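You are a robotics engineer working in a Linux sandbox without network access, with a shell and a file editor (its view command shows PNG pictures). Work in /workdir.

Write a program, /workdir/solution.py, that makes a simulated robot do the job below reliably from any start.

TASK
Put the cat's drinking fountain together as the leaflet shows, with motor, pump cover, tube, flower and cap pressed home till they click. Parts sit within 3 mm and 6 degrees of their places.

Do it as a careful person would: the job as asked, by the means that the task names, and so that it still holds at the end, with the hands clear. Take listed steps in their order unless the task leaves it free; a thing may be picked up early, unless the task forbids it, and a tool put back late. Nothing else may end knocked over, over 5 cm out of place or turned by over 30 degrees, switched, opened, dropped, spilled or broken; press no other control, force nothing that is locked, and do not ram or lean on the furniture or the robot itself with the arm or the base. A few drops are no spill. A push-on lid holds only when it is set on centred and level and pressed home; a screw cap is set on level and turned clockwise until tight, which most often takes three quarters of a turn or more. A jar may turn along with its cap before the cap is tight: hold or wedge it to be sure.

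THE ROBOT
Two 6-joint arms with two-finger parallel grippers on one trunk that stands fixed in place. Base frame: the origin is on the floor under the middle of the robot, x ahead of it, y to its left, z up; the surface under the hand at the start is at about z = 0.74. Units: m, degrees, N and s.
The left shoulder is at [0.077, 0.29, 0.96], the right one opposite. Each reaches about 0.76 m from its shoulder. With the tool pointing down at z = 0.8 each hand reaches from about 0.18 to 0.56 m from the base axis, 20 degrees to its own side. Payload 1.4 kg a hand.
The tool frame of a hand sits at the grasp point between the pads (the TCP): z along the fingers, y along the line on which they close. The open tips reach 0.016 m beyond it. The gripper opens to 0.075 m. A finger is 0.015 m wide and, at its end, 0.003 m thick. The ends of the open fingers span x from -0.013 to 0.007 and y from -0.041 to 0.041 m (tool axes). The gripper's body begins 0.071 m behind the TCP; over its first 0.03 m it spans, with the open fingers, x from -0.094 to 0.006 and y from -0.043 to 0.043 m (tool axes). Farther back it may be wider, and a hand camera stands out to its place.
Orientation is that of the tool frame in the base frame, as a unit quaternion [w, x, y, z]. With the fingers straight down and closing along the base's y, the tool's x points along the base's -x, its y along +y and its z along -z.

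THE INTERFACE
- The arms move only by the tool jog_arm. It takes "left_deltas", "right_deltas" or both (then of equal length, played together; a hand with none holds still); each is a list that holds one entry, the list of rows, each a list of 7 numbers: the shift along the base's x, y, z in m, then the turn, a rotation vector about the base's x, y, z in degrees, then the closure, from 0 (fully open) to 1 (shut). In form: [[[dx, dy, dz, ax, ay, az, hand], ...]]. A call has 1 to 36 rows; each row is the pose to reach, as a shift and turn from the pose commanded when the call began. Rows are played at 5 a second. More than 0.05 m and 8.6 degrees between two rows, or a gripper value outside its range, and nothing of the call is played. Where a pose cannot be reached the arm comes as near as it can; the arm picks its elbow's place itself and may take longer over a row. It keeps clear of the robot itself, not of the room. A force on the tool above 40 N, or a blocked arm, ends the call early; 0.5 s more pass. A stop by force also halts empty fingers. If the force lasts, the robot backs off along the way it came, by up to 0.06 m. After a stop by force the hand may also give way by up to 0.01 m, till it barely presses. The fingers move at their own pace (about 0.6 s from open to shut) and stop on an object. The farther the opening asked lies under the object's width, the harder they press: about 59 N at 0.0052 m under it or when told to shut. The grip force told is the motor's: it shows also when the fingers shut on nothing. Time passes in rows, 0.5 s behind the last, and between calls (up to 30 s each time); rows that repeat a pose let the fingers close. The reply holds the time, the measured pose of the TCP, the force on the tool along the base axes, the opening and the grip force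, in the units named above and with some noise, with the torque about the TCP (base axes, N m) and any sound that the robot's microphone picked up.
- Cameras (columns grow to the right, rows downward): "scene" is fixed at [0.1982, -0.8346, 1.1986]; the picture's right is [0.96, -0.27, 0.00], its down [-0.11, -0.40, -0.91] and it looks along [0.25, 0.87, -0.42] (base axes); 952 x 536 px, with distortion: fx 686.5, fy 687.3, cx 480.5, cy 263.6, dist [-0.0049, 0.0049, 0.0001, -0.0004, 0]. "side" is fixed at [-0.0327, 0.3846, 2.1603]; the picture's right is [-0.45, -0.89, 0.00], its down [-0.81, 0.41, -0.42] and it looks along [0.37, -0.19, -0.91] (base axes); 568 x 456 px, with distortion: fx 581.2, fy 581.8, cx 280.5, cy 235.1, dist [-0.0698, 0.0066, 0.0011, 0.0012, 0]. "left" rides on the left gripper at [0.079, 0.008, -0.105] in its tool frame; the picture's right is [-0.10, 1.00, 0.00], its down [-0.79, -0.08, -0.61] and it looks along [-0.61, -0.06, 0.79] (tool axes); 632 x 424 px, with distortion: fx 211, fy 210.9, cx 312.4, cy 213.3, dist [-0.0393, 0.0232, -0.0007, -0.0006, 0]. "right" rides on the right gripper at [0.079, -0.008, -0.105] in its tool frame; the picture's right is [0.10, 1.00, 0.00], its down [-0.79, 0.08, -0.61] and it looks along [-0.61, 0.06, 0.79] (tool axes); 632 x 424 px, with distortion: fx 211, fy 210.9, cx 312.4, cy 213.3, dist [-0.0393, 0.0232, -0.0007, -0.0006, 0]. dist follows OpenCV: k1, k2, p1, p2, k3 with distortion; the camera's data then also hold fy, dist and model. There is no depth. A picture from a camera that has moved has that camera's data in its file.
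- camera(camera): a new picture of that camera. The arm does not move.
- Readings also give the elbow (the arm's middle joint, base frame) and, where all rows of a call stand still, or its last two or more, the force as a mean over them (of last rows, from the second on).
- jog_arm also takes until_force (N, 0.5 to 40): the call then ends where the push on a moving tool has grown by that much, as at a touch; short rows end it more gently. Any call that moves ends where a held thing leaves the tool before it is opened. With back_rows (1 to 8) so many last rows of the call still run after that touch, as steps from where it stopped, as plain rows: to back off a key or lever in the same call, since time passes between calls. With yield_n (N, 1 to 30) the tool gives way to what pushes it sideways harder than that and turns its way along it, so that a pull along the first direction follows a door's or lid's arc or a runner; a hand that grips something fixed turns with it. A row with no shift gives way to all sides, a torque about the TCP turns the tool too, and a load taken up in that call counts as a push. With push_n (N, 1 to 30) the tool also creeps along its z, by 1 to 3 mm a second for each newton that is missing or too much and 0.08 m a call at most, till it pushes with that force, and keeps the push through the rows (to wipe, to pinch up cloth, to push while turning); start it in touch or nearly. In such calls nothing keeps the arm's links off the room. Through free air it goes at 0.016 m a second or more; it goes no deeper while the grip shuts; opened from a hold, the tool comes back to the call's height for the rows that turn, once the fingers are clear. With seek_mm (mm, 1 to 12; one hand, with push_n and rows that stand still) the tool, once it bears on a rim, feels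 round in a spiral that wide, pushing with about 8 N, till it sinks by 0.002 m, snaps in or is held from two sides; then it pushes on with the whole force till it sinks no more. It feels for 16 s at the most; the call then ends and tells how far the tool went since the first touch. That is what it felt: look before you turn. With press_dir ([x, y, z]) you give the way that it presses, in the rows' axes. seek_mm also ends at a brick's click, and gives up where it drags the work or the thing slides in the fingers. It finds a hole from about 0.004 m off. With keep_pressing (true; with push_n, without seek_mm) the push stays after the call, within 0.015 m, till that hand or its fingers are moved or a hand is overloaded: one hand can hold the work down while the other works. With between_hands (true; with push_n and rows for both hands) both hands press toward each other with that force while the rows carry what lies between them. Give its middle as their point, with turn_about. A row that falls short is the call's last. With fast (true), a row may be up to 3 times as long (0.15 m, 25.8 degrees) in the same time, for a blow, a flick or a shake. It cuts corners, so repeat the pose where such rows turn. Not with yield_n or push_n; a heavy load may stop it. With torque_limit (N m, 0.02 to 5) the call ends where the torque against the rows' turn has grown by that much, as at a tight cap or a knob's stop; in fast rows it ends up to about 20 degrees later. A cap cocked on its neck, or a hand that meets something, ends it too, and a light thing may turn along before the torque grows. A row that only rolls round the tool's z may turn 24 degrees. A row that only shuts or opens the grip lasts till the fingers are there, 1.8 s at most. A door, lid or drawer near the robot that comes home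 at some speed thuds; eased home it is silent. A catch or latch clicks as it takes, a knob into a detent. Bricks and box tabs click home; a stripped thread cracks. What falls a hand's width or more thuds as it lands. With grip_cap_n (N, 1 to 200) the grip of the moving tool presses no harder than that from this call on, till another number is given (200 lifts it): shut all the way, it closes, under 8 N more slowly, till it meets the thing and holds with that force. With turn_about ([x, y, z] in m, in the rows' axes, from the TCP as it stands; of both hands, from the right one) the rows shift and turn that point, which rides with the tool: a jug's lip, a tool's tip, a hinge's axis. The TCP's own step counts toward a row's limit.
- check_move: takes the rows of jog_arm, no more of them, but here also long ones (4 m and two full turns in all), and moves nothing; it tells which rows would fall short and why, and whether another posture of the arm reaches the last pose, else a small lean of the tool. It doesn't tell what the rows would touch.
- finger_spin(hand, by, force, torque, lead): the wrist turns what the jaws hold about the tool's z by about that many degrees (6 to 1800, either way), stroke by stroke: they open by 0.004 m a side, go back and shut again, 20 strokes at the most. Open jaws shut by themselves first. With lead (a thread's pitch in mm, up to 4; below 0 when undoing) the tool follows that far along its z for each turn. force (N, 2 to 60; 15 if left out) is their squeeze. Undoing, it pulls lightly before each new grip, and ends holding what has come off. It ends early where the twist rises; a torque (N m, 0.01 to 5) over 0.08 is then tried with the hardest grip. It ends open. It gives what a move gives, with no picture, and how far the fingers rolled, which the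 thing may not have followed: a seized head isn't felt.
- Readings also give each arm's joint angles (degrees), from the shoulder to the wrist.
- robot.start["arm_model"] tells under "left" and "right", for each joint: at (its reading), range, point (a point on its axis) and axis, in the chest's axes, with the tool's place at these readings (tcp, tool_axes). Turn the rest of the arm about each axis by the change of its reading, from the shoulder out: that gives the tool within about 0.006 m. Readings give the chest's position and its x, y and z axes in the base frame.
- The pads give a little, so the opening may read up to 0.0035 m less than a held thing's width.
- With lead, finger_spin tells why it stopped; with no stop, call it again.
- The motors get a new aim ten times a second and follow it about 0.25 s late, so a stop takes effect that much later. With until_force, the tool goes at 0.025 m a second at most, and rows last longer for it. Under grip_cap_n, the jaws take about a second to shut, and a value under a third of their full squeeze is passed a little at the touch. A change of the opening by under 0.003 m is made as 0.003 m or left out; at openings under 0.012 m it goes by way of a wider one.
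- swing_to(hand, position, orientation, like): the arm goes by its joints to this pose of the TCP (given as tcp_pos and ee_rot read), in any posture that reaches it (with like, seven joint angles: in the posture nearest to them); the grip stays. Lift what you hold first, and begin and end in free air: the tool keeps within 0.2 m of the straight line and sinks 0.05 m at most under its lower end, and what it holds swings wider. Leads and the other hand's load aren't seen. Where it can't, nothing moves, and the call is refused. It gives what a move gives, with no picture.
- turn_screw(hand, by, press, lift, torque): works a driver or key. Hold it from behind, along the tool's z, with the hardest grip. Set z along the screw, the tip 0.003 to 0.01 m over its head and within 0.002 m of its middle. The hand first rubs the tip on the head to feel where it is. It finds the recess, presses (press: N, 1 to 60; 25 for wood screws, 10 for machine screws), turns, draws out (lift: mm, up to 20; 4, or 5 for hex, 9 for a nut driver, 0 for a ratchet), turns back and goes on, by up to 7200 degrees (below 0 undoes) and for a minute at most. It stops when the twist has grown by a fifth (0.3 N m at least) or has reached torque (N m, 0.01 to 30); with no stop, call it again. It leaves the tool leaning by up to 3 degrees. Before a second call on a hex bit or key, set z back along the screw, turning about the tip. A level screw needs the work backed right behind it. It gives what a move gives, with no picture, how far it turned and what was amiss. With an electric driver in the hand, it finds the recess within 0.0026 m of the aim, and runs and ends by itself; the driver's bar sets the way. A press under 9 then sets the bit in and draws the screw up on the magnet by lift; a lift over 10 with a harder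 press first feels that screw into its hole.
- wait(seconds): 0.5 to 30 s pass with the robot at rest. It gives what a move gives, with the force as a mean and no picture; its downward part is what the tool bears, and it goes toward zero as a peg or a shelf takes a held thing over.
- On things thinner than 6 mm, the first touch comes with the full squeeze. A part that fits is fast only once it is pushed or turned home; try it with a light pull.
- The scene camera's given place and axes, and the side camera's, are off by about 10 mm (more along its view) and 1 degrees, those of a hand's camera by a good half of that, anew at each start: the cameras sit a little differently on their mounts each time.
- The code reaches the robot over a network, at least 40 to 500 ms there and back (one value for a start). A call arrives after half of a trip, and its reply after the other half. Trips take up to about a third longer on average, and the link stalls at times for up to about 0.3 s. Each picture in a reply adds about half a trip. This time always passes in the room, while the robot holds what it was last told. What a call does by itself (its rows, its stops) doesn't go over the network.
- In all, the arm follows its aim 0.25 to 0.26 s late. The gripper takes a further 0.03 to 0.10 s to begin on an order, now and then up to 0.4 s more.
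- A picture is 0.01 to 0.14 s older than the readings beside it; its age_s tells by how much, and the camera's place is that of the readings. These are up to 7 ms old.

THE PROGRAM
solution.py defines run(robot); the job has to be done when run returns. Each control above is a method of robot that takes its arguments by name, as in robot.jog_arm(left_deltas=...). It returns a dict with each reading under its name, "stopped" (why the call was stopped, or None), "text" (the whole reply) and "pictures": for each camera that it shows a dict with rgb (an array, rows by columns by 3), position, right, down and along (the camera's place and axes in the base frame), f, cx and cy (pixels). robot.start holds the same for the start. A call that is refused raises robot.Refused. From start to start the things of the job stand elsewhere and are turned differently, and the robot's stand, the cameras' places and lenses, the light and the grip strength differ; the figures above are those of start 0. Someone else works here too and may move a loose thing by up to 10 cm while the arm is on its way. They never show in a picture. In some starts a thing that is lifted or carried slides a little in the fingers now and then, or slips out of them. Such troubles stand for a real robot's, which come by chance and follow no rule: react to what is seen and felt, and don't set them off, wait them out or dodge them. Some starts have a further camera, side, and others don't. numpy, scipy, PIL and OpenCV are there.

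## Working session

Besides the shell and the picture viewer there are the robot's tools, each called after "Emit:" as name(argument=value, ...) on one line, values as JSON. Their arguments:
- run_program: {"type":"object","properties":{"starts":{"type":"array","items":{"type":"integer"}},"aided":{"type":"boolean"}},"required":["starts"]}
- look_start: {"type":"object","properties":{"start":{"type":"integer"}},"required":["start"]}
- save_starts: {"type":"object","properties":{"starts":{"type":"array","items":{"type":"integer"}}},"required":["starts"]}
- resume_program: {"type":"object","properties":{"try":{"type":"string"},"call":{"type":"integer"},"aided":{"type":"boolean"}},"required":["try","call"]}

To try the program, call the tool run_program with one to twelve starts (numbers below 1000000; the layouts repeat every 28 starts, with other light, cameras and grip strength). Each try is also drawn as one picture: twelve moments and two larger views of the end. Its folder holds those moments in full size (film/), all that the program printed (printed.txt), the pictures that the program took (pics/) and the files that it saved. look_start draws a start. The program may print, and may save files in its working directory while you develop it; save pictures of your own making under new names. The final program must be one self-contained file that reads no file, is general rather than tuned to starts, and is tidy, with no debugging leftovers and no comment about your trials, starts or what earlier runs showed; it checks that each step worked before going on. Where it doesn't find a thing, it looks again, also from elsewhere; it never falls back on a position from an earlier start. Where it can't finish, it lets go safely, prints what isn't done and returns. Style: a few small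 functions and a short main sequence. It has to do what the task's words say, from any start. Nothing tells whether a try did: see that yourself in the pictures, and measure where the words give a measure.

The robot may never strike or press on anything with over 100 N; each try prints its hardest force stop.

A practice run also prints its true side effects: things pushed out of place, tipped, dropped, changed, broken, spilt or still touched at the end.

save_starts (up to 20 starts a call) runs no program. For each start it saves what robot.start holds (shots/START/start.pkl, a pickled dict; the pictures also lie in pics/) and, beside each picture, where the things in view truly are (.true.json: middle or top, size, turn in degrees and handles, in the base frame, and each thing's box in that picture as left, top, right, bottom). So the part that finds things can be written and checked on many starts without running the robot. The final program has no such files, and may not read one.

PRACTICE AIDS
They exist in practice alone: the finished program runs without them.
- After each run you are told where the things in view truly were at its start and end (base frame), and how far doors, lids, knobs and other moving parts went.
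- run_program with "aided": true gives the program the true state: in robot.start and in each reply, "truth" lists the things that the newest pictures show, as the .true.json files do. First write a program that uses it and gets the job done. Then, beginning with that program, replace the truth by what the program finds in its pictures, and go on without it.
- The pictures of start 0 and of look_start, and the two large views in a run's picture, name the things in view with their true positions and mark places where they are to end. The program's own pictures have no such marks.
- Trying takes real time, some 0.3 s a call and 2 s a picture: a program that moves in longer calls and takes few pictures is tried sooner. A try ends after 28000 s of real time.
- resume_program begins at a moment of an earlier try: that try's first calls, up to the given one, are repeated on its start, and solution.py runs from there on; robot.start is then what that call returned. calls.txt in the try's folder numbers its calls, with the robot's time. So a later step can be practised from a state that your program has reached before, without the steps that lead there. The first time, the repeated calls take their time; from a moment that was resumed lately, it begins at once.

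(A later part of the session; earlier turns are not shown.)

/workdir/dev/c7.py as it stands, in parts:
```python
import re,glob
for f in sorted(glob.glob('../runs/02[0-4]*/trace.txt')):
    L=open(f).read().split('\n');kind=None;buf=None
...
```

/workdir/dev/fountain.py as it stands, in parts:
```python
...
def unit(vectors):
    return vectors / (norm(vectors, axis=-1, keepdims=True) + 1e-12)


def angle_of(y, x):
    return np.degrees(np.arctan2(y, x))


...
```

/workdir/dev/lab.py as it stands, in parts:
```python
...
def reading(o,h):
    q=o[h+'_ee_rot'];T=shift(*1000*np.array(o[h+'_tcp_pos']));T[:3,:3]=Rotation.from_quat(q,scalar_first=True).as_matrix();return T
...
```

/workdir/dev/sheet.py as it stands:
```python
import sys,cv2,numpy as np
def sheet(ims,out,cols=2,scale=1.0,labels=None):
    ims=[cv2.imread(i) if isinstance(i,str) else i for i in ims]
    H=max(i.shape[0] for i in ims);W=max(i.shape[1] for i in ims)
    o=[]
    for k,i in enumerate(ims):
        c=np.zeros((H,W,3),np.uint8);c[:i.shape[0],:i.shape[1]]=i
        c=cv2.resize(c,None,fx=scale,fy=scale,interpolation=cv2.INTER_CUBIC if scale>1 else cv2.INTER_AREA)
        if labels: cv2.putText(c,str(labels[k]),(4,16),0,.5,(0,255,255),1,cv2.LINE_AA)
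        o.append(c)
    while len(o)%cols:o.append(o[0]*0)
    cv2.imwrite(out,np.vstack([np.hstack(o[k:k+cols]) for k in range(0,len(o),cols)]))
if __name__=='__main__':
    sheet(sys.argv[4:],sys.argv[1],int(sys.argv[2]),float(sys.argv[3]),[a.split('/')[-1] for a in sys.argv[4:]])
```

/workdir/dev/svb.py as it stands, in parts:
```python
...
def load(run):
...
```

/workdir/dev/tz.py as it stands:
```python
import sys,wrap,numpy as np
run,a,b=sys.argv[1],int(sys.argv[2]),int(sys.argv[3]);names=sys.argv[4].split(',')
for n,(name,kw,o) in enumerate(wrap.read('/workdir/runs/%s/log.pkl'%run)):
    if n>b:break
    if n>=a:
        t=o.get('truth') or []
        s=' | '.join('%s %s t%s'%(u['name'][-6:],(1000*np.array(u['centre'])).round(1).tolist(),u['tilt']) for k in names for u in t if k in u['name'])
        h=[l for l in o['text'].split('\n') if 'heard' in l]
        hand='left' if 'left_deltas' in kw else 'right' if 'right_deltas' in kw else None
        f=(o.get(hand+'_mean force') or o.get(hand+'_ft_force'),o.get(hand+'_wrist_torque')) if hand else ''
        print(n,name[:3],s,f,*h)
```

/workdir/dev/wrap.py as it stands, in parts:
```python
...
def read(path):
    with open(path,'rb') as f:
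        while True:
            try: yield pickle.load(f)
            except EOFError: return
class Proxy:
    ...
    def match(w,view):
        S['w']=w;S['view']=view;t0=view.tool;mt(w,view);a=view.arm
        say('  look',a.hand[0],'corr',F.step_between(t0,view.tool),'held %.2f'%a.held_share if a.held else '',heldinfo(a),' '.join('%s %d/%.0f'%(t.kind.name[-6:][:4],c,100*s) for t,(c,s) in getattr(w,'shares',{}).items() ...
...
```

```bash
cd /workdir/dev; ./q 026_start44 795 862 130; python tz.py 026_start44 812 870 cover,riser,flower,dish | awk 'NR%3==0 || /heard/' | cut -c1-230
```

```text
#795 l sink [473.6 46.8 905.4] L[-0. -1.5 -0.5] F 0.8 w 9.2 e[1.6 -0.9 0.1] f128.7/129 t0.1/0
#796 l sink [474.3 46.5 903.4] L[-0.7 -1.2 -4.] F 7.3 w 9.2 e[0.8 -0.5 1.1] f126.7/126 t0.5/4
#797 l sink [474.9 46.2 897.7] L[-1.3 -0.9 -1.8] F 1.4 w 9.2 e[0.3 -0.2 0.8] f120.9/118 t0.4/7
#798 l sink [474.3 45.8 896.6] L[-0.7 -0.5 -3.2] F 6.9 w 9.2 e[0.8 0.3 1.9] f119.9/118 t0.5/7
#799 l unload [475.1 46.3 897.6] L[-1.5 -1. -0.4] F -3.6 w 9.2 e[0. -0.3 0.9] f120.8/118 t0.3/7
#800 @l [-0.3 -0.3 0.2 0. -0.1 -0.] h0.60 e[2. -0.6 0.1] f121.7/118 t7.0/7 basi 476/77
#801 l enter [475. 46.2 899.1] L[-1.6 -1.2 2.2] F -5.5 w 9.4 e[2. -0.8 -0.3] f123.1/119 t7.1/7
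#802 l steer [473.5 48.4 902.5] L[-1. -1.6 1.8] F 0.0 w 9.2 e[0.8 -1.9 0.2] f126.6/125 t2.0/2
#803 l steer [472.5 48.3 902.8] L[0.6 -1.9 1.3] F 0.2 w 9.2 e[1.4 -1.5 -0.2] f126.9/126 t0.8/1
#804 l steer [473.1 48.8 901.6] L[1.6 -2.6 1.9] F 0.5 w 9.2 e[0.7 -1.9 -0.] f125.7/125 t0.6/1
#805 l steer [473.1 48.9 901.4] L[2.6 -3.4 2.8] F 0.4 w 9.2 e[0.7 -2. -0.8] f125.5/125 t0.4/0
#806 l steer [473.4 48.8 902.6] L[3.3 -4.2 2.5] F -0.8 w 9.2 e[0.4 -1.9 0.] f126.7/126 t0.4/0
#807 @l [-0.4 -0.3 -0.2 0.1 -0. -0.] h0.81 e[1.4 -1.2 0.2] f126.5/126 t0.3/0 basi 463/77
#808 l steer [473.4 48.8 902.5] L[4.6 -4.5 2.3] F -0.3 w 9.2 e[2. -1.4 0.2] f126.5/126 t0.5/0
#809 l steer [473.5 48.7 901.2] L[5.9 -4.7 3.4] F -0.1 w 9.2 e[1.9 -1.3 -0.5] f125.2/125 t0.5/0
#810 l steer [473.2 48.1 902.2] L[7.4 -4.4 3.4] F -0.2 w 9.2 e[2.3 -0.8 -0.6] f126.3/126 t0.7/0
#811 l steer [473.9 48.7 902.1] L[8.2 -4.7 3.5] F -0.8 w 9.2 e[1.6 -1.5 -0.5] f126.2/126 t0.7/1
#812 l steer [473.8 48.8 901.7] L[9.1 -5. 4.1] F 0.8 w 9.2 e[1.6 -1.4 -0.1] f125.8/125 t0.4/0
#813 @l [-0.2 -0.1 -0.2 0.1 0.1 -0.] h0.73 e[2.1 -1.3 0.] f125.7/125 t0.3/0 basi 463/77
#814 l steer [473.9 49.1 901.9] L[10.3 -5.6 4.4] F 0.2 w 9.2 e[1.9 -1.6 -0.4] f126.1/126 t0.3/0
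#814 SINK left 117.6 6
#815 l sink [473.7 48.6 898.3] L[10.5 -5.1 3.8] F 0.6 w 9.2 e[2.1 -1.1 0.2] f122.5/122 t0.3/0
#816 l sink [473.8 49.4 896.9] L[10.4 -5.9 2.7] F 1.3 w 9.4 e[2. -1.9 -0.4] f121.1/121 t0.4/0
#817 l sink [474. 49.8 894.7] L[10.2 -6.3 2.5] F 2.0 w 9.4 e[1.7 -2.3 -0.1] f118.8/119 t0.4/0
#818 l sink [474. 49.4 893.8] L[10.2 -5.9 0.9] F 7.4 w 9.4 e[1.7 -1.9 0.8] f117.9/118 t0.4/1
#819 l unload [476.7 48.2 896.2] L[7.5 -4.7 2.7] F 2.5 w 9.4 e[1.9 -1.6 0.4] f120.4/120 t0.6/0 heard: pop
#820 @l [-0.7 -0.3 0.3 0. 0. -0.1] h0.78 e[2.9 -1.8 0.] f120.7/120 t0.4/0 basi 442/78
#820 RELEASE left 21
#821 l set_fingers [483.6 44.4 899.5] L[-0.3 -1.1 -0.] F 0.6 w 21.4 e[-9.5 3.1 -4.2] f123.9/120 t1.6/0
#822 l release [485.2 43.6 917.6] L[-1.9 -0.3 0.6] F -0.9 w 21.4 
#823 @l [0.6 0.2 -0.9 -0.1 0.2 0.] basi 430/65
#823 seated flower off [-0.3 -1.1 1.8] ([0.86, 0.887], 0, 145.0) -125.0 check 69/0.87 1.1 [-0.7 -0.7 0.7 -0.4 -0.1 0.1] due 2
#823 PRESS_ON flower[477.3 45.8 871.3]
#824 l travel [473.5 48.4 930.1] L[-1. -0.6 0.1] F -0.7 w 21.4 
#825 l set_fingers [473.5 48.3 930.2] L[0. 0.1 -0.1] F 0.1 w 25.3 
#826 @l [0.5 0.5 0.7 -0.2 0.2 0.] basi 506/72
#827 l steer [473.6 47.7 925.4] L[0. -0.4 -0.9] F 0.7 w 25.3 
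#828 @l [0.1 0.2 0.1 -0.2 0.2 0.] basi 513/74
#829 l steer [473.2 48.1 900.7] L[0.2 -1.7 -1.9] F 0.9 w 25.3 
#830 l steer [473.7 46.1 900.2] L[-0.1 -1. -2.6] F -0.0 w 25.3 
#831 @l [-0.1 -0.1 0.1 -0.1 0.1 -0.] basi 527/74
#832 l set_fingers [473.1 45.9 898.9] L[0.5 -1. -1.2] F 0.2 w 17.5 
#832 PRESS left
#833 l press [472.6 46. 896.2] L[1. -1.1 -1.] F 0.7 w 17.5 
#834 l press [474.5 44.8 895.6] L[-1. 0.1 -2.8] F 3.0 w 17.5 
#835 l press [474.7 45.1 894.7] L[-1.2 -0.2 -4.3] F 7.2 w 17.5 
#836 l press [472.9 45.5 894.4] L[-4.5 2.5 -6.4] F 8.4 w 17.5 
#837 l press [473.4 45.5 893.7] L[-6. 3.2 -8.1] F 10.1 w 17.5 
#838 l press [475.5 44.4 892.8] L[-9.3 5. -9.5] F 13.4 w 17.5 
#839 l press [475.3 44.6 892.4] L[-11.5 6.3 -11.5] F 14.3 w 17.5 
#840 l press [475.2 44.3 891.9] L[-12.3 7.1 -13.4] F 17.5 w 17.5 
#841 l press [474.5 45.2 890.7] L[-13.9 7.7 -14.6] F 18.2 w 17.5 heard: snap
#842 l press [474.5 45.4 890.3] L[-14.8 7.9 -16.6] F 21.2 w 17.5 
#843 l press [474.1 45.1 889.9] L[-16.7 9.6 -18.6] F 21.5 w 17.5 
#844 l press [472.9 45.4 888.5] L[-16.1 9.7 -19.7] F 23.3 w 17.5 
#845 l press [472.6 45.8 887.4] L[-17. 10. -21.1] F 25.3 w 17.5 
#846 l press [471.6 46.1 884.9] L[-17.7 10.8 -21.] F 25.4 w 17.5 
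#847 l press [471.4 46.7 882.5] L[-17.9 10.4 -21.1] F 26.9 w 17.5 
#848 l press [471.1 46.6 882.2] L[-18.6 11.2 -23.2] F 28.4 w 17.5 
#849 l press [471. 46.3 881.6] L[-20. 12.3 -25.1] F 31.7 w 17.5 
#850 l press [471. 47. 881.] L[-22.7 13.4 -26.9] F 34.1 w 17.5 
#851 l unload [475.1 44.4 889.8] L[-7.9 4.4 -17.5] F 23.2 w 17.5 
#852 l unload [475.9 44.4 892.6] L[-3.9 1.6 -7.7] F 8.2 w 17.5 
#853 l unload [475. 44.5 893.8] L[-1.9 0.6 -4.5] F 4.8 w 17.5 
#854 l unload [474.3 45.5 894.3] L[-0.8 -0.5 -2.4] F 1.8 w 17.5 
#855 l press_on [473.6 45.9 899.4] L[-0.1 -1. 0.4] F -0.9 w 17.5 
#856 l set_fingers [473.2 45.5 899.5] L[0.3 -0.6 0.3] F -0.1 w 25.3 
#857 l press_on [473.9 45.5 919.6] L[-0.4 -0.5 0.3] F -1.1 w 25.3 
#858 @l [-0.3 0.4 0. -0.1 -0.1 -0.] basi 518/78
#858 PRESS_ON flower[477. 44.2 871.3]
#859 l travel [473.2 46.7 928.4] L[0.3 -0.8 1.5] F -0.8 w 25.3 
#860 l set_fingers [473.2 46.6 928.6] L[0. 0.1 -0.2] F -0.6 w 25.3 
#861 @l [0. -0.2 -0.4 0. 0. -0.] basi 517/77
#862 @l [-0. -0. 0. 0. 0. 0.] basi 515/76
814 jog  cover [478.0, 46.0, 789.0] t0 | r tube [478.0, 46.0, 832.0] t0 |  spout [479.0, 45.0, 879.0] t0 | g dish [479.0, 46.0, 831.0] t0 ([-0.7, -0.63, 0.16], [0.05, 0.11, 0.0])
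817 jog  cover [478.0, 46.0, 789.0] t0 | r tube [478.0, 46.0, 832.0] t0 |  spout [479.0, 45.0, 872.0] t0 | g dish [479.0, 46.0, 831.0] t0 ([-2.6, 0.71, 1.98], [0.03, 0.1, 0.0])
819 jog  cover [479.0, 45.0, 791.0] t2 | r tube [480.0, 45.0, 834.0] t2 |  spout [482.0, 44.0, 874.0] t0 | g dish [480.0, 45.0, 831.0] t0 ([-2.45, 0.82, 2.49], [0.05, 0.16, -0.03]) heard: pop
820 cam  cover [479.0, 45.0, 791.0] t2 | r tube [480.0, 45.0, 834.0] t2 |  spout [482.0, 44.0, 874.0] t0 | g dish [480.0, 45.0, 831.0] t0 
823 cam  cover [478.0, 45.0, 790.0] t0 | r tube [478.0, 45.0, 834.0] t0 |  spout [478.0, 45.0, 873.0] t0 | g dish [480.0, 45.0, 830.0] t0 
826 cam  cover [478.0, 45.0, 790.0] t0 | r tube [478.0, 45.0, 834.0] t0 |  spout [478.0, 45.0, 873.0] t0 | g dish [480.0, 45.0, 830.0] t0 
829 jog  cover [478.0, 45.0, 790.0] t0 | r tube [478.0, 45.0, 834.0] t0 |  spout [478.0, 45.0, 873.0] t0 | g dish [480.0, 45.0, 830.0] t0 ([1.88, -0.81, 0.95], [0.01, 0.01, 0.0])
832 jog  cover [478.0, 45.0, 790.0] t0 | r tube [478.0, 45.0, 834.0] t0 |  spout [478.0, 45.0, 873.0] t0 | g dish [480.0, 45.0, 830.0] t0 ([1.37, -0.59, 0.24], [-0.01, -0.01, -0.03])
835 jog  cover [479.0, 45.0, 790.0] t1 | r tube [479.0, 44.0, 833.0] t2 |  spout [481.0, 44.0, 873.0] t2 | g dish [480.0, 45.0, 830.0] t0 ([1.82, -1.1, 7.19], [-0.02, -0.03, 0.01])
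838 jog  cover [479.0, 45.0, 790.0] t3 | r tube [480.0, 44.0, 833.0] t3 |  spout [482.0, 42.0, 873.0] t3 | g dish [480.0, 44.0, 830.0] t0 ([1.0, -0.11, 13.44], [-0.04, 0.04, -0.02])
841 jog  cover [479.0, 45.0, 790.0] t3 | r tube [480.0, 44.0, 833.0] t3 |  spout [482.0, 42.0, 872.0] t3 | g dish [480.0, 44.0, 830.0] t0 ([-0.96, 0.23, 18.18], [-0.02, 0.0, 0.04]) heard: snap
844 jog  cover [479.0, 45.0, 790.0] t3 | r tube [480.0, 44.0, 833.0] t3 |  spout [482.0, 42.0, 872.0] t3 | g dish [480.0, 44.0, 830.0] t0 ([-2.42, 1.62, 23.29], [-0.07, -0.04, 0.0])
847 jog  cover [479.0, 45.0, 790.0] t3 | r tube [480.0, 44.0, 833.0] t3 |  spout [482.0, 42.0, 872.0] t3 | g dish [480.0, 44.0, 830.0] t0 ([-3.07, 1.97, 26.86], [-0.09, -0.03, -0.02])
850 jog  cover [479.0, 45.0, 790.0] t3 | r tube [480.0, 44.0, 833.0] t3 |  spout [482.0, 42.0, 872.0] t3 | g dish [480.0, 44.0, 830.0] t0 ([-4.21, 3.23, 34.12], [-0.14, -0.09, 0.01])
853 jog  cover [479.0, 45.0, 790.0] t2 | r tube [480.0, 44.0, 833.0] t2 |  spout [481.0, 43.0, 872.0] t2 | g dish [480.0, 44.0, 830.0] t0 ([-1.78, 1.21, 4.81], [-0.02, 0.0, 0.03])
856 jog  cover [478.0, 45.0, 791.0] t1 | r tube [479.0, 45.0, 834.0] t1 |  spout [479.0, 44.0, 872.0] t1 | g dish [480.0, 44.0, 830.0] t0 ([-0.29, 0.31, -0.08], [-0.02, 0.01, 0.02])
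859 jog  cover [478.0, 45.0, 791.0] t1 | r tube [479.0, 45.0, 834.0] t1 |  spout [479.0, 44.0, 872.0] t1 | g dish [480.0, 44.0, 830.0] t0 ([-0.24, 0.13, -0.82], [0.0, 0.0, 0.02])
862 cam  cover [478.0, 45.0, 791.0] t1 | r tube [479.0, 45.0, 834.0] t1 |  spout [479.0, 44.0, 872.0] t1 | g dish [480.0, 44.0, 830.0] t0 
865 jog  cover [478.0, 45.0, 791.0] t1 | r tube [479.0, 45.0, 834.0] t1 |  spout [479.0, 44.0, 872.0] t1 | g dish [480.0, 44.0, 830.0] t0 ([-2.96, 1.96, -0.31], [-0.02, 0.01, 0.03])
868 jog  cover [478.0, 45.0, 791.0] t1 | r tube [479.0, 45.0, 834.0] t1 |  spout [479.0, 44.0, 872.0] t1 | g dish [480.0, 44.0, 830.0] t0 ([-1.9, 1.07, -0.03], [0.01, -0.03, 0.0])
```

```bash
cd /workdir/dev; ./q 026_start55 955 1012 120 | grep -v "@l"; python tz.py 026_start55 971 1020 cover,riser,flower | awk 'NR%5==0 || /heard/' | cut -c1-200
```

```text
#955 l steer [493.5 201.9 919.6] L[-0.1 2.5 -0.7] F 0.6 w 9.2 e[0.8 1.2 0.7] f142.4/143 t0.5/1
#956 l steer [493.5 204.2 918.8] L[-0.3 2.6 -0.6] F -0.4 w 9.2 e[0.8 0.7 0.5] f141.6/143 t0.0/0
#958 l steer [492.6 204.3 911.7] L[0.7 3. -1.5] F 0.6 w 9.2 e[0.8 0.9 0.5] f134.6/135 t0.1/0
#959 l steer [493.3 204. 910.6] L[0.9 3.8 -1.3] F -0.0 w 9.2 e[0.1 1.3 0.6] f133.5/134 t0.1/0
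#960 l steer [495.1 205. 911.1] L[-0.7 3.5 -1.6] F -0.4 w 9.2 e[0.4 0.4 0.1] f134.0/134 t0.3/0
#961 l steer [493.5 205.1 909.8] L[-0.6 3.1 -0.5] F -0.3 w 9.2 e[0.1 0.3 0.5] f132.6/133 t0.4/0
#962 l steer [493.5 205.1 909.8] L[-0.6 2.7 0.6] F -0.2 w 9.2 e[0.1 0.3 0.5] f132.6/133 t0.4/0
#963 SINK left 117.6 6
#964 l sink [493.5 203.9 904.8] L[-0.6 3.6 -1.9] F 3.5 w 9.2 e[1. 1.8 1.4] f127.7/129 t0.4/0
#965 l sink [494.2 204. 903.7] L[-1.3 3.5 -4.4] F 7.9 w 9.2 e[0.1 1.7 1.5] f126.6/128 t0.7/1
#966 l sink [496.5 202.9 902.1] L[-3.5 4.6 -6.5] F 7.3 w 9.4 e[-0.4 1. 2.] f125.1/124 t1.4/9
#967 l sink [495.9 203.3 896.1] L[-3. 4.2 -3.9] F 6.4 w 9.4 e[-0.7 0.6 2.] f119.1/117 t1.2/10
#968 l unload [495.7 203.3 897.2] L[-2.8 4.2 -1.5] F 0.9 w 9.4 e[-1.4 1.6 0.9] f120.2/117 t1.1/10
#970 l enter [495.7 204. 900.7] L[-2.7 3.4 -0.3] F -1.4 w 9.4 e[-1.1 1. -0.2] f124.3/120 t1.3/10
#971 l steer [494.6 202.9 903.] L[-4. 5.8 -1.] F -0.3 w 9.4 e[-0.5 2.1 -0.6] f126.7/123 t0.5/9
#972 l steer [494.9 203.7 902.9] L[-5.5 7.3 -1.6] F 0.4 w 9.4 e[-0.7 1.2 -0.6] f126.7/123 t0.4/9
#973 l steer [493. 206.1 902.1] L[-5.2 6.5 -1.5] F -0.2 w 9.4 e[-0.9 0.8 -0.8] f125.9/122 t0.2/8 heard: pop
#974 l steer [492.3 205.7 901.8] L[-4.2 6. -1.] F -1.0 w 9.4 e[-0.3 1.1 -0.5] f125.6/122 t0.2/8
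#975 l steer [492.8 206. 903.4] L[-3.7 5.3 -2.1] F -0.5 w 9.4 e[-0.6 0.8 -0.] f127.1/124 t0.2/8
#977 l steer [492.7 206.7 901.7] L[-4.3 4.6 -1.2] F -0.2 w 9.4 e[-1.6 1. -0.1] f125.1/123 t0.6/7
#978 l steer [491.7 204.7 902.6] L[-4. 6. -1.2] F -0.6 w 9.4 e[-1.7 3. 0.1] f126.0/123 t0.4/6
#979 l steer [492.2 206.9 902.2] L[-4.2 5.2 -0.9] F 0.0 w 9.4 e[-2.3 1.7 0.4] f125.7/123 t0.3/6
#980 l steer [491.8 206.9 902.4] L[-3.9 4.3 -0.8] F -0.2 w 9.4 e[-2. 1.9 0.2] f125.9/123 t0.2/6
#981 l steer [491.7 205.3 903.8] L[-3.6 5.1 -2.] F -0.5 w 9.4 e[-1.9 2.5 -0.2] f127.3/125 t0.5/6
#982 SINK left 117.6 6
#983 l sink [492.2 205. 899.2] L[-3.8 5.8 -2.3] F 0.7 w 9.4 e[-1.4 2.3 0.8] f122.2/121 t1.2/6
#984 l sink [493. 204.7 897.6] L[-4.6 6.1 -3.2] F 1.0 w 9.4 e[-2.2 2.6 1.4] f120.6/120 t1.2/6
#985 l sink [494.9 204.3 895.9] L[-6.5 6.4 -4.2] F 4.2 w 9.4 e[-1.5 2. 2.] f119.1/119 t0.6/5
#986 l sink [495.9 204.3 895.] L[-7.4 6.4 -5.9] F 4.7 w 9.4 e[-1.6 2.1 1.9] f118.2/119 t0.3/4
#987 l sink [496.3 204.3 894.6] L[-7.8 6.3 -8.] F 5.4 w 9.4 e[-1.2 2.1 1.3] f117.8/118 t0.5/3
#988 l sink [496.7 203.9 893.6] L[-8.1 6.7 -9.6] F 6.8 w 9.4 e[-1.7 1.5 2.2] f116.9/118 t0.7/3
#989 l unload [496.4 203.2 894.4] L[-7.9 7.5 -6.5] F 3.2 w 9.4 e[-1.3 2.3 1.5] f117.6/118 t0.6/3
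#990 RELEASE left 21
#991 l set_fingers [494.2 204.6 894.7] L[-6.9 6.8 -5.7] F 3.6 w 21.3 e[-0.5 0.5 0.6] f118.5/120 t3.2/0
#992 l release [486.4 207.1 906.8] L[0.8 4.3 1.4] F -1.4 w 21.3 
#993 seated flower off [-0.3 -0.3 1.8] ([0.86, 0.887], 0, -13.0) 89.0 check 63/0.82 2.0 [-0.2 -1.5 1.4 -0.5 -0.4 0.7] du
#993 PRESS_ON flower[499. 202.9 870.6]
#994 l travel [498.2 204.7 930.3] L[-0.2 3.1 -0.4] F -1.1 w 21.3 
#995 l set_fingers [497.8 204.6 929.9] L[0.4 0.1 0.5] F 0.2 w 25.3 
#997 l steer [498.8 202.8 924.] L[-1. 0.4 0.1] F -0.6 w 25.3 
#999 l steer [496.4 203.1 898.1] L[0.2 -0.3 0.7] F 0.7 w 25.3 
#1000 l steer [497.1 202.1 898.4] L[0.6 0. 1.] F 0.0 w 25.3 
#1002 l set_fingers [497.7 201.7 898.8] L[0.5 0. 0.8] F 0.2 w 17.3 
#1002 PRESS left
#1003 l press [497.4 201.1 896.3] L[0.8 0.6 0.8] F 0.5 w 17.3 
#1004 l press [497.5 201.2 894.4] L[0.7 0.5 0.2] F 1.2 w 17.3 
#1005 l press [497.4 201.1 893.5] L[0.8 0.6 -1.4] F 6.7 w 17.3 
#1006 l press [496.8 201.8 893.1] L[-0.8 0.5 -3.6] F 7.7 w 17.3 
#1007 l press [496.4 201.9 892.3] L[-0.9 0.5 -5.3] F 11.4 w 17.3 
#1008 l press [496. 201.8 891.6] L[-1.5 0.8 -7.2] F 14.0 w 17.3 
#1009 l press [495.8 202.7 890.4] L[-2.1 0.1 -8.7] F 14.5 w 17.3 heard: snap
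#1010 l press [495.8 202.7 889.9] L[-2.5 0.2 -10.7] F 16.9 w 17.3 
#1011 l press [496.5 202.4 888.3] L[-4. 0.6 -11.7] F 19.6 w 17.3 
#1012 l press [496.5 202.7 887.8] L[-5.2 0.6 -13.8] F 22.9 w 17.3 
973 jog  cover [499.0, 199.0, 791.0] t1 | r tube [498.0, 200.0, 834.0] t1 |  spout [499.0, 201.0, 879.0] t8 ([2.49, -0.77, -0.21], [-0.05, -0.06, 0.0]) heard: pop
975 jog  cover [499.0, 199.0, 791.0] t2 | r tube [498.0, 200.0, 834.0] t2 |  spout [499.0, 201.0, 881.0] t8 ([-1.54, -0.09, -0.46], [0.01, -0.02, 0.04])
980 jog  cover [499.0, 199.0, 791.0] t2 | r tube [498.0, 201.0, 834.0] t2 |  spout [498.0, 202.0, 880.0] t6 ([2.57, -1.08, -0.2], [-0.01, 0.0, 0.05])
985 jog  cover [499.0, 199.0, 791.0] t1 | r tube [500.0, 200.0, 834.0] t1 |  spout [502.0, 200.0, 875.0] t5 ([0.53, -0.31, 4.15], [-0.05, -0.03, -0.01])
990 cam  cover [500.0, 199.0, 790.0] t2 | r tube [502.0, 199.0, 834.0] t2 |  spout [504.0, 199.0, 873.0] t3 
995 jog  cover [500.0, 199.0, 790.0] t0 | r tube [500.0, 199.0, 833.0] t0 |  spout [500.0, 199.0, 873.0] t0 ([0.55, -0.14, 0.25], [-0.01, -0.06, 0.0])
1000 jog  cover [500.0, 199.0, 790.0] t0 | r tube [500.0, 199.0, 833.0] t0 |  spout [500.0, 199.0, 873.0] t0 ([-2.34, 0.84, 0.03], [0.02, 0.01, 0.02])
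1005 jog  cover [500.0, 199.0, 790.0] t0 | r tube [500.0, 199.0, 833.0] t0 |  spout [500.0, 199.0, 873.0] t0 ([3.27, -1.05, 6.74], [0.02, 0.07, 0.03])
1009 jog  cover [500.0, 199.0, 790.0] t1 | r tube [499.0, 199.0, 833.0] t1 |  spout [499.0, 199.0, 872.0] t1 ([1.02, -0.18, 14.52], [0.01, 0.13, 0.03]) heard: snap
1010 jog  cover [500.0, 199.0, 790.0] t1 | r tube [499.0, 199.0, 833.0] t1 |  spout [499.0, 199.0, 872.0] t1 ([1.1, -0.63, 16.87], [0.04, 0.17, 0.0])
1015 jog  cover [500.0, 199.0, 789.0] t0 | r tube [500.0, 199.0, 832.0] t0 |  spout [500.0, 199.0, 871.0] t0 ([-0.8, 0.31, 28.01], [0.01, 0.23, -0.01])
1020 jog  cover [500.0, 199.0, 789.0] t0 | r tube [500.0, 199.0, 832.0] t0 |  spout [500.0, 199.0, 871.0] t0 ([-3.8, 1.11, 3.86], [0.0, 0.01, 0.01])
```

```bash
cd /workdir/dev; ./q 026_start21 962 992 120; python tz.py 026_start21 966 990 cover,riser,flower,dish | awk 'NR%2==0 || /heard/' | cut -c1-220
```

```text
#962 r steer [521.7 -55.8 923.] L[0.4 0.8 1.8] F 0.2 w 25.0 
#963 @r [0.1 -0.1 -0.1 -0.3 -0.2 0.] basi 476/71
#964 r steer [522.7 -55.5 899.9] L[0.2 1.1 1.4] F 0.1 w 25.0 
#965 @r [0.1 -0.2 -0.2 -0.2 0. -0.] basi 475/67
#966 r set_fingers [523.3 -54.9 901.] L[-0.4 0.3 0.1] F -0.3 w 16.9 
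#966 PRESS right
#967 r press [522.2 -55.7 897.4] L[0.8 1.1 1.1] F 0.6 w 16.9 
#968 r press [522.5 -55.4 896.] L[0.5 0.8 -0.] F 0.6 w 16.9 
#969 r press [523.1 -55.3 894.] L[-0.1 0.7 -0.4] F 2.4 w 16.9 
#970 r press [523. -54.8 893.6] L[-0.1 0.2 -2.5] F 4.0 w 16.9 
#971 r press [522.5 -55.5 893.1] L[-4. -1.5 -4.4] F 6.8 w 16.9 
#972 r press [521.8 -55.2 892.6] L[-5.6 -3. -6.2] F 8.4 w 16.9 
#973 r press [521.5 -55. 892.] L[-6.9 -4. -8.] F 11.4 w 16.9 
#974 r press [521.2 -55.2 891.6] L[-9.1 -5.1 -10.] F 12.4 w 16.9 
#975 r press [521.1 -55.2 891.1] L[-10.1 -5.7 -11.9] F 14.1 w 16.9 
#976 r press [521.2 -55.3 890.4] L[-11.8 -6.5 -13.7] F 15.9 w 16.9 
#977 r press [521. -56.1 890.] L[-13.4 -6.8 -15.7] F 18.0 w 16.9 
#978 r press [520.6 -56. 889.7] L[-15.2 -8. -17.8] F 18.4 w 16.9 
#979 r press [520.3 -56. 888.4] L[-15.7 -8.3 -18.9] F 20.4 w 16.9 heard: snap, pop
#980 r press [520.4 -56. 887.9] L[-17.7 -9.4 -20.9] F 22.2 w 16.9 
#981 r press [519.8 -55.4 887.3] L[-19.1 -11. -22.6] F 23.6 w 16.9 
#982 r press [522.3 -54.4 886.5] L[-23.4 -13.1 -24.2] F 23.5 w 16.9 
#983 r press [521.8 -54.7 884.3] L[-23.7 -13.2 -24.4] F 24.9 w 16.9 
#984 r press [521.3 -54.7 883.5] L[-24.6 -13.9 -26.1] F 24.7 w 16.9 
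#985 r press [521.2 -54.9 881.2] L[-24.5 -13.8 -26.3] F 25.2 w 16.9 
#986 r unload [525.9 -53.3 888.5] L[-9.6 -4.9 -20.3] F 24.2 w 16.9 
#987 r unload [526.5 -52.5 891.3] L[-5.3 -3. -9.9] F 11.5 w 16.9 
#988 r unload [526.1 -53.8 892.9] L[-3.6 -1. -5.3] F 6.3 w 16.9 
#989 r unload [524.8 -54.5 893.9] L[-2. -0.2 -2.9] F 1.8 w 16.9 
#990 r press_on [522.8 -54.5 898.3] L[-0. -0.2 0.6] F -1.2 w 16.9 
#991 r set_fingers [523. -54.7 898.2] L[-0.2 0. 0.7] F -0.2 w 25.0 
#992 r press_on [523.6 -54.4 919.7] L[-0.8 -0.2 0.] F -1.0 w 25.0 
967 jog  cover [525.0, -50.0, 789.0] t0 | r tube [525.0, -50.0, 832.0] t0 |  spout [525.0, -50.0, 872.0] t0 | g dish [525.0, -50.0, 830.0] t0 ([1.79, 0.93, 0.63], [-0.01, 0.02, 0.02])
969 jog  cover [525.0, -50.0, 789.0] t0 | r tube [525.0, -50.0, 832.0] t0 |  spout [525.0, -50.0, 872.0] t0 | g dish [525.0, -50.0, 830.0] t0 ([-0.94, -0.47, 2.44], [0.04, -0.05, -0.04])
971 jog  cover [525.0, -50.0, 789.0] t0 | r tube [525.0, -50.0, 832.0] t0 |  spout [526.0, -50.0, 872.0] t0 | g dish [525.0, -50.0, 830.0] t0 ([1.33, 0.69, 6.79], [-0.01, 0.01, -0.01])
973 jog  cover [525.0, -50.0, 789.0] t0 | r tube [525.0, -50.0, 832.0] t0 |  spout [526.0, -50.0, 872.0] t0 | g dish [525.0, -50.0, 830.0] t0 ([0.22, -0.2, 11.39], [-0.02, -0.03, 0.01])
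975 jog  cover [525.0, -50.0, 789.0] t0 | r tube [525.0, -50.0, 832.0] t0 |  spout [526.0, -50.0, 872.0] t0 | g dish [525.0, -50.0, 830.0] t0 ([-0.35, -0.45, 14.11], [0.01, -0.04, 0.01])
977 jog  cover [525.0, -50.0, 789.0] t0 | r tube [525.0, -50.0, 832.0] t0 |  spout [526.0, -50.0, 872.0] t0 | g dish [525.0, -50.0, 830.0] t0 ([-1.62, -1.13, 17.99], [0.03, -0.03, -0.02])
979 jog  cover [525.0, -50.0, 789.0] t0 | r tube [526.0, -50.0, 832.0] t0 |  spout [526.0, -50.0, 871.0] t0 | g dish [525.0, -50.0, 830.0] t0 ([-2.66, -1.17, 20.36], [0.02, -0.04, 0.01]) heard: snap, pop
981 jog  cover [525.0, -50.0, 789.0] t1 | r tube [526.0, -50.0, 832.0] t1 |  spout [526.0, -50.0, 871.0] t1 | g dish [525.0, -50.0, 830.0] t0 ([-4.17, -2.12, 23.61], [-0.01, -0.04, 0.01])
983 jog  cover [526.0, -50.0, 790.0] t3 | r tube [528.0, -49.0, 833.0] t3 |  spout [530.0, -48.0, 872.0] t3 | g dish [527.0, -49.0, 830.0] t0 ([-4.82, -2.47, 24.85], [0.02, -0.1, 0.0])
985 jog  cover [526.0, -50.0, 790.0] t3 | r tube [528.0, -49.0, 833.0] t3 |  spout [530.0, -48.0, 872.0] t3 | g dish [528.0, -49.0, 830.0] t0 ([-4.47, -2.73, 25.2], [0.0, -0.09, 0.04])
987 jog  cover [526.0, -50.0, 790.0] t3 | r tube [528.0, -49.0, 833.0] t3 |  spout [530.0, -48.0, 872.0] t3 | g dish [528.0, -49.0, 830.0] t0 ([-4.83, -2.3, 11.46], [-0.03, -0.02, -0.03])
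989 jog  cover [526.0, -50.0, 791.0] t1 | r tube [527.0, -50.0, 834.0] t1 |  spout [527.0, -49.0, 872.0] t1 | g dish [527.0, -49.0, 830.0] t0 ([-2.88, -1.94, 1.82], [-0.02, 0.01, -0.02])
```

```bash
cd /workdir/dev; python tz.py 026_start55 1006 1018 cover,riser,flower | cut -c1-200; python - <<'E'
import wrap
for n,(name,kw,o) in enumerate(wrap.read('/workdir/runs/026_start55/log.pkl')):
    if n in(973,1009): print(n,[l for l in o['text'].split('\n') if not l.startswith(('left_','right_','chest'))]);print([u for u in o['truth'] if 'cover' in u['name']])
    if n>1010:break
E
grep -H "heard: .*pop" ../runs/0*/trace.txt | sed -E 's/\/trace.txt//; s/..\/runs\///; s/ +jog (.) ([a-z_]+) .*lag (\[[^]]*\]) F ([-0-9.]+) .*heard:/ \1 \2 L\3 F\4/' | cut -c1-120
```

```text
1006 jog  cover [500.0, 199.0, 790.0] t0 | r tube [499.0, 199.0, 833.0] t0 |  spout [499.0, 199.0, 873.0] t1 ([2.5, -0.71, 7.74], [-0.01, 0.11, -0.01])
1007 jog  cover [500.0, 199.0, 790.0] t0 | r tube [499.0, 199.0, 833.0] t0 |  spout [499.0, 199.0, 873.0] t1 ([2.46, -0.18, 11.42], [0.03, 0.08, 0.01])
1008 jog  cover [500.0, 199.0, 790.0] t0 | r tube [499.0, 199.0, 833.0] t0 |  spout [499.0, 199.0, 873.0] t1 ([2.11, -0.22, 13.97], [0.02, 0.09, -0.02])
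1009 jog  cover [500.0, 199.0, 790.0] t1 | r tube [499.0, 199.0, 833.0] t1 |  spout [499.0, 199.0, 872.0] t1 ([1.02, -0.18, 14.52], [0.01, 0.13, 0.03]) heard: snap
1010 jog  cover [500.0, 199.0, 790.0] t1 | r tube [499.0, 199.0, 833.0] t1 |  spout [499.0, 199.0, 872.0] t1 ([1.1, -0.63, 16.87], [0.04, 0.17, 0.0])
1011 jog  cover [500.0, 199.0, 789.0] t0 | r tube [500.0, 199.0, 832.0] t0 |  spout [500.0, 199.0, 871.0] t0 ([0.53, 0.03, 19.65], [0.03, 0.12, -0.01])
1012 jog  cover [500.0, 199.0, 789.0] t0 | r tube [500.0, 199.0, 832.0] t0 |  spout [500.0, 199.0, 871.0] t0 ([-0.15, 0.03, 22.85], [-0.02, 0.17, -0.03])
1013 jog  cover [500.0, 199.0, 789.0] t0 | r tube [500.0, 199.0, 832.0] t0 |  spout [500.0, 199.0, 871.0] t0 ([-1.07, -0.03, 24.29], [-0.05, 0.18, 0.01])
1014 jog  cover [500.0, 199.0, 789.0] t0 | r tube [500.0, 199.0, 832.0] t0 |  spout [500.0, 199.0, 871.0] t0 ([-0.7, 0.15, 26.99], [0.0, 0.2, 0.02])
1015 jog  cover [500.0, 199.0, 789.0] t0 | r tube [500.0, 199.0, 832.0] t0 |  spout [500.0, 199.0, 871.0] t0 ([-0.8, 0.31, 28.01], [0.01, 0.23, -0.01])
1016 jog  cover [500.0, 199.0, 789.0] t0 | r tube [500.0, 199.0, 832.0] t0 |  spout [500.0, 199.0, 871.0] t0 ([-1.12, 0.44, 28.56], [-0.04, 0.22, -0.05])
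1017 jog  cover [500.0, 199.0, 789.0] t0 | r tube [500.0, 199.0, 832.0] t0 |  spout [500.0, 199.0, 871.0] t0 ([-1.01, 0.4, 30.29], [-0.07, 0.23, 0.0])
1018 jog  cover [500.0, 199.0, 789.0] t0 | r tube [500.0, 199.0, 832.0] t0 |  spout [500.0, 199.0, 871.0] t0 ([-0.88, 0.39, 33.49], [-0.07, 0.22, 0.0])
973 ['time_s: 1419.4', "left joints allow a turn about the tool's z of: [110.0, -120.0]", 'heard: pop']
[{'name': 'pump cover', 'centre': [0.499, 0.199, 0.791], 'size': [0.04, 0.04, 0.034], 'yaw': 155.0, 'tilt': 1, 'foot_top_z': [0.773, 0.808]}]
1009 ['time_s: 1461.4', "left joints allow a turn about the tool's z of: [120.0, -120.0]", 'heard: snap']
[{'name': 'pump cover', 'centre': [0.5, 0.199, 0.79], 'size': [0.04, 0.04, 0.034], 'yaw': 155.0, 'tilt': 1, 'foot_top_z': [0.773, 0.807]}]
015_start0:#965 l sink L[ 2.9 -1.7 15.3] F20.1 snap, pop
015_start19:#1150 l sink L[ 0.6 -1.8 14.5] F21.9 pop
015_start2:#1041 r sink L[ 1.8  1.4 14.9] F20.4 snap, pop
021_start4:#897 r press L[ -0.2   1.2 -13.3] F18.6 snap, pop
021_start5:#376 l unload L[-0.  -0.3 -2.4] F4.2 pop
022_start4:#419 l bear_down L[-3.9  2.5 -8.6] F11.5 pop
022_start4:#847 r bear_down L[ 0.1 -2.9 -5.8] F5.8 pop
022_start5:#435 r bear_down L[ -4.   -4.7 -17.1] F25.1 pop
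024_start29:#1213 r press L[-16.4 -12.1 -12.8] F4.7 pop
024_start49:#1333 r press L[-13.5  -6.6 -15. ] F15.3 snap, pop
026_start21:#979 r press L[-15.7  -8.3 -18.9] F20.4 snap, pop
026_start26:#943 r sink L[-2.8 -1.1 -5.1] F5.6 pop
026_start44:#819 l unload L[ 7.5 -4.7  2.7] F2.5 pop
026_start55:#973 l steer L[-5.2  6.5 -1.5] F-0.2 pop
```

```bash
cd /workdir/dev; cat > hd2.py <<'E'
import sys,wrap,re
for run in sys.argv[1:]:
    out=[];last=None;on=False;last_t=0
    for n,(name,kw,o) in enumerate(wrap.read('/workdir/runs/%s/log.pkl'%run)):
        h=re.findall('heard:(.*)',o['text']);z={}
        for u in o.get('truth') or []:
            for k in('cover','riser','flower','cap'):
                if k in u['name'] and u['tilt']<10:z[k]=round(1000*u['centre'][2])
        st=tuple(z.get(k,0)-b if 0<=z.get(k,0)-b+2<7 else '.' for k,b in(('cover',789),('riser',832),('flower',871),('cap',884)))
        if h and 'pop' in h[0]:on=True
        hand='left' if 'left_deltas' in kw else 'right' if 'right_deltas' in kw else None
        F=round((o.get(hand+'_mean force') or o.get(hand+'_ft_force'))[2]) if hand else ''
        if on and (h or (st!=last and st[0]!='.')):out.append('%d%s[%s]%s'%(n,h[0].upper() if h else '',''.join(map(str,st)),F))
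        if st[0]!='.':last=st
    print(run,' '.join(out[:26]))
E
python hd2.py 021_start4 021_start5 021_start12 022_start4 022_start5 023_start4 024_start49 026_start26 026_start55
```

```text
021_start4 897 SNAP, POP[000.]19 899[110.]24 900[111.]26 911[221.]-1 921[121.]2 922[221.]2 923[111.]6 942[221.]-1 957[121.]4 958[111.]6 977[221.]-1 986[121.]1 987[111.]5 1006[121.]4 1007[221.]-1 1017[111.]5 1037[221.]-1 1048[111.]4 1068[221.]-1 1077[121.]2 1078[111.]5 1098[221.]-1 1108[121.]2 1109[111.]4 1126[221.]-1 1136[121.]2
021_start5 376 POP[00..]4 381[22..]0
021_start12 1029 POP[22..]1 1054[12..]0 1056[112.]3 1059[123.]1 1061[112.]1 1079 SNAP[001.]15 1080 SNAP[000.]17 1105[0004]0 1106[0001]2 1126 SNAP[0000]14
022_start4 419 POP[00..]11 424[01..]22 426[33..]25 432[12..]17 433[11..]6 435[44..]-2 436[11..]0 455 SNAP[00..]14 847 POP[22..]6
022_start5 435 POP[00..]25 438[01..]30 440[11..]34 441 SNAP[00..]17 840[003.]1 841[001.]4 843[002.]-1 845[001.]0 868 SNAP[000.]20 919[0003]-1 920[0001]3 923[0002]-1 925[0001]0 947 SNAP[0000]16Traceback (most recent call last):
  File "/workdir/dev/hd2.py", line 4, in <module>
    for n,(name,kw,o) in enumerate(wrap.read('/workdir/runs/%s/log.pkl'%run)):
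                         ~~~~~~~~~^^^^^^^^^^^^^^^^^^^^^^^^^^^^^^^^^^^^^^^^^^^
  File "/workdir/dev/wrap.py", line 10, in read
    with open(path,'rb') as f:
         ~~~~^^^^^^^^^^^
FileNotFoundError: [Errno 2] No such file or directory: '/workdir/runs/023_start4/log.pkl'
```

```bash
cd /workdir/dev; python hd2.py 024_start49 026_start26 026_start55 024_start29; df -h /workdir | tail -1; du -sh ../runs ds
```

```text
024_start49 1333 SNAP, POP[0000]15 1334 SNAP[0000]17
026_start26 943 POP[010.]6 944[000.]7 945 SNAP[000.]9 984[0002]1 985[0001]6 986[0002]0 988[0001]0 1013 SNAP[0000]17
026_start55 973 POP[22..]0 985[224.]4 986[223.]5 987[122.]5 988[112.]7 989[122.]3 991[112.]4 1009 SNAP[111.]15 1011[000.]20
024_start29 1213 POP[221.]5 1214[222.]2 1215[221.]4 1216[111.]7 1220[110.]14 1223[111.]15 1226[110.]19 1228[111.]14 1231[110.]15 1235[111.]15 1242[221.]7 1244[443.]0 1245[332.]1 1246[1213]-1 1256[1112]4 1261 SNAP[1111]12 1263[1101]17 1268[1111]25 1277[1211]6 1279[2211]-1 1296[1111]6 1299[1101]11 1304[1111]22 1316[2211]1 1332[1111]6 1335[1101]12
/dev/vda        252G   19G   63G  24% /
13G	../runs
4.2G	ds
```

```bash
cd /workdir/dev; python - <<'E'
import wrap
for n,(name,kw,o) in enumerate(wrap.read('/workdir/runs/026_start55/log.pkl')):
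    if n in(1008,1010,1011,1012): print(n,[l for l in o['text'].split('\n') if not l.startswith(('left_','right_','chest'))],[(u['name'][-5:],u['foot_top_z']) for u in o['truth'] if u['name'][-5:] in('cover',' tube','spout')])
    if n>1013:break
E
cat > pr.py <<'E'
# all press episodes: sideways readings against the push
import sys,wrap,re,glob,pickle,os,numpy as np
from lab import reading,Arm,types,unit,angle_of,norm
R=[]
for d in sorted(glob.glob('../runs/02[1-9]_*'))+sorted(glob.glob('../runs/0[3-9]*')):
    if not os.path.exists(d+'/log.pkl'):continue
    tr=open(d+'/trace.txt').read().split('\n');calls={};kind=None;ep=0
    for l in tr:
        m=re.match(r'#(\d+) (PRESS_ON|PICK) +(?:left |right )?([a-z ]+)',l)
        if m:kind=m.group(3)+('*' if m.group(2)=='PICK' else '');ep=int(m.group(1))
        m=re.match(r'#(\d+) +jog (.) (press|bear_down) +\[.*lag \[([^]]*)\]',l)
        if m:calls[int(m.group(1))]=(kind,ep,np.array(m.group(4).split(),float))
    if not calls:continue
    for n,(name,kw,o) in enumerate(wrap.read(d+'/log.pkl')):
        if n>max(calls):break
        if n in calls:
            h='left' if 'left_deltas' in kw else 'right';T=reading(o,h);base=np.array([60,300*(1 if h=='left' else -1),0]);out=unit((T[:3,3]-base)*[1,1,0])
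            R.append(dict(run=d[8:],n=n,kind=calls[n][0],ep=calls[n][1],lag=calls[n][2],h=h,T=T,out=out,F=np.array(o.get(h+'_mean force') or o[h+'_ft_force']),M=np.array(o[h+'_wrist_torque']),heard=' '.join(re.findall('heard:(.*)',o['text'])),truth=o['truth']))
pickle.dump(R,open('press.pkl','wb'));print(len(R))
E
python pr.py
```

```text
1008 ['time_s: 1460.3', "left joints allow a turn about the tool's z of: [120.0, -120.0]"] [('cover', [0.773, 0.807]), (' tube', [0.795, 0.871]), ('spout', [0.859, 0.887])]
1010 ['time_s: 1462.6', "left joints allow a turn about the tool's z of: [120.0, -120.0]"] [('cover', [0.773, 0.807]), (' tube', [0.795, 0.871]), ('spout', [0.858, 0.886])]
1011 ['time_s: 1463.8', "left joints allow a turn about the tool's z of: [120.0, -120.0]"] [('cover', [0.772, 0.806]), (' tube', [0.794, 0.87]), ('spout', [0.857, 0.884])]
1012 ['time_s: 1464.9', "left joints allow a turn about the tool's z of: [120.0, -120.0]"] [('cover', [0.772, 0.806]), (' tube', [0.794, 0.87]), ('spout', [0.857, 0.884])]
2719
```

```bash
cd /workdir/dev; cat > pr2.py <<'E'
from lab import *
R=pickle.load(open('press.pkl','rb'));E={}
for r in R:E.setdefault((r['run'],r['ep'],r['kind']),[]).append(r)
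seen={}
for (run,ep,kind),rs in E.items():
    if kind not in sys.argv[1:] or run<'022':continue
    seen[run,kind]=seen.get((run,kind),0)+1
    if seen[run,kind]>2:continue
    T=rs[0]['T'];o=rs[0]['out'];c=np.cross([0,0,1],o);lean=angle_of(T[:3,2]@o,-T[2,2]);side=angle_of(T[:3,2]@c,-T[2,2]);roll=angle_of(T[:3,1]@o,T[:3,1]@c)
    Fz=np.array([r['F'][2] for r in rs]);Fo=np.array([r['F']@o for r in rs]);Fc=np.array([r['F']@c for r in rs]);s=''
    for f in(7,11,15,19,23,28,33):
        i=np.nonzero(Fz>f)[0]
        if len(i):
            r=rs[i[0]];t=[u for u in r['truth'] if 'riser' in u['name']];b=[u for u in r['truth'] if 'basin' in u['name']]
            d=1000*(np.array(t[0]['centre'])-b[0]['centre'])@o if t and b else 9
            s+=' %4.1f/%4.1f%s'%(Fo[i[0]],Fc[i[0]],('t%d%s'%(t[0]['tilt'],'o' if d>0 else 'i') if t and t[0]['tilt']>0 else '   '))
    print('%-11s %4d %-4s %s r%.0f l%2.0f s%3.0f'%(run[1:].replace('start',''),ep,kind[:4],rs[0]['h'][0],norm((T[:3,3]-[60,300*(1 if rs[0]['h']=='left' else -1),0])[:2]),lean,side),s,' '.join('%s@%.0f'%(r['heard'].strip()[:9],r['F'][2]) for r in rs if r['heard']))
E
python pr2.py flower cap
```

```text
22_10        949 flow l r515 l20 s  2   2.4/ 0.0     1.5/ 0.0    -0.7/-0.0    snap@18
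22_10       1036 cap  l r517 l20 s  3   2.4/-0.4     1.0/ 0.2    -0.3/-0.6    snap@18
22_3         910 flow l r479 l12 s -0   2.2/-0.3     1.2/-0.1    snap@14
22_3         961 cap  l r478 l16 s  1   2.8/-0.0     0.8/-0.0    -0.1/-0.0    snap@15
22_5         847 flow l r483 l16 s -1   2.6/ 0.4     1.2/-0.2     0.6/-0.5    -0.6/-0.1    snap@20
22_5         927 cap  l r483 l15 s -0   2.8/-0.0     0.2/-0.0     0.7/-0.1    snap@16
24_29       1121 flow r r505 l20 s -1   1.5/-0.1     1.2/-0.4     0.1/-0.3    snap@16
24_29       1196 cap  r r507 l22 s -1   1.7/ 0.3     0.7/ 0.2     2.5/-0.1t2i pop@5
24_29       1246 cap  r r502 l21 s -1   2.8/ 0.2     1.0/ 0.2     0.1/-0.0t2o -1.4/ 0.5t2o -2.8/ 0.1t3o -4.2/ 0.3t3o -5.7/ 0.2t3o snap@12
24_37       1836 flow r r510 l19 s  2   2.0/ 0.2     1.6/-0.1    -0.4/ 0.2    -2.0/-0.4    snap@20
24_37       1945 cap  r r511 l19 s  2   2.5/-0.1     1.0/-0.6    -0.6/ 0.1    snap@19
24_4         923 flow r r509 l20 s -3   1.5/ 0.1     0.9/ 0.5    -0.6/ 0.4    snap@17
24_4         977 cap  r r511 l21 s -3   2.4/ 0.0     1.4/-0.2    snap@12
24_42        899 flow l r460 l15 s -1   2.6/ 0.2     1.9/ 0.1     0.7/ 0.2    snap@18
24_42        969 cap  l r460 l14 s -1   2.5/-0.2     2.1/-0.5     1.8/-0.6    snap@16
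24_49       1252 flow r r518 l22 s -2   1.7/ 0.2    -0.1/ 0.2    -1.1/ 0.2    snap@18
24_49       1315 cap  r r518 l23 s -2   1.5/ 0.5     0.2/ 0.2    -2.0/-0.1t1o snap, pop@15 snap@17
24_54       1072 flow l r510 l19 s  1   2.1/ 0.1     0.8/ 0.2     0.2/-0.3    snap@18
24_54       1158 cap  l r510 l19 s  1   2.0/-0.0     1.3/ 0.0    -0.6/ 0.2    -1.1/-0.4    snap@19
26_21        958 flow r r524 l23 s  1   1.8/-0.2     0.1/-0.3    -1.4/-0.5    -2.9/ 0.2    -4.7/ 0.1t1o snap, pop@20
26_21        993 flow r r527 l22 s  1   1.6/-0.4t1o  0.3/ 0.1t3o -0.4/ 0.3t3o -2.0/ 0.2t3o -4.5/-0.1t3o -6.2/ 0.2t3o -8.2/ 0.1t3o 
26_26        899 flow l r512 l18 s  2   2.9/-0.0     0.4/-0.0    snap@15
26_26        990 cap  l r511 l23 s  3   1.4/-0.2     1.0/ 0.4    -0.9/ 0.2    snap@17
26_27        829 flow l r452 l13 s -0   2.4/ 0.1     2.0/ 0.3     1.3/ 0.5    snap@17
26_27        903 cap  l r452 l14 s -0   1.9/ 0.1     2.0/-0.6    snap@14
26_29       1212 flow r r479 l16 s -0   3.1/ 0.1     1.3/ 0.2     0.9/ 0.2    snap@16
26_29       1276 cap  r r478 l16 s -1   1.7/-0.5     1.2/-0.0    snap@14
26_37        965 flow l r514 l23 s  2   2.2/ 0.3     0.7/ 0.3    -0.6/ 0.1    snap@18
26_37       1037 cap  l r514 l24 s  3   2.2/-0.1     1.2/ 0.3    -0.2/ 0.0    -2.2/ 0.0    snap@19
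26_42        899 flow l r453 l15 s -1   2.1/ 0.1     1.9/ 0.1     1.3/-0.0    snap@16
26_42        960 cap  l r452 l15 s -1   1.3/ 0.1    snap@8
26_44        823 flow l r489 l17 s -1   2.1/-0.0t2o  0.9/ 0.4t3o  0.1/ 0.1t3o -1.4/ 0.0t3o -2.9/ 0.2t3o -4.0/ 0.6t3o -5.3/ 0.6t3o snap@18
26_44        858 flow l r490 l17 s -2   2.3/-0.1t1o  0.6/-0.1t3o -0.3/ 0.1t3o -1.6/-0.0t3o -3.1/ 0.2t3o -4.5/ 0.5t3o -5.4/ 0.1t3o 
26_55        993 flow l r454 l13 s -0   2.6/-0.1     2.4/ 0.4     1.2/-0.4t1i  0.5/ 0.2    -1.0/-0.3    -0.9/ 0.1    -0.9/ 0.2    snap@15
26_55       1024 flow l r454 l13 s -0   2.3/-0.1     2.3/-0.0     1.1/ 0.1     0.8/ 0.1    -1.1/-0.3    -1.2/-0.0    
```

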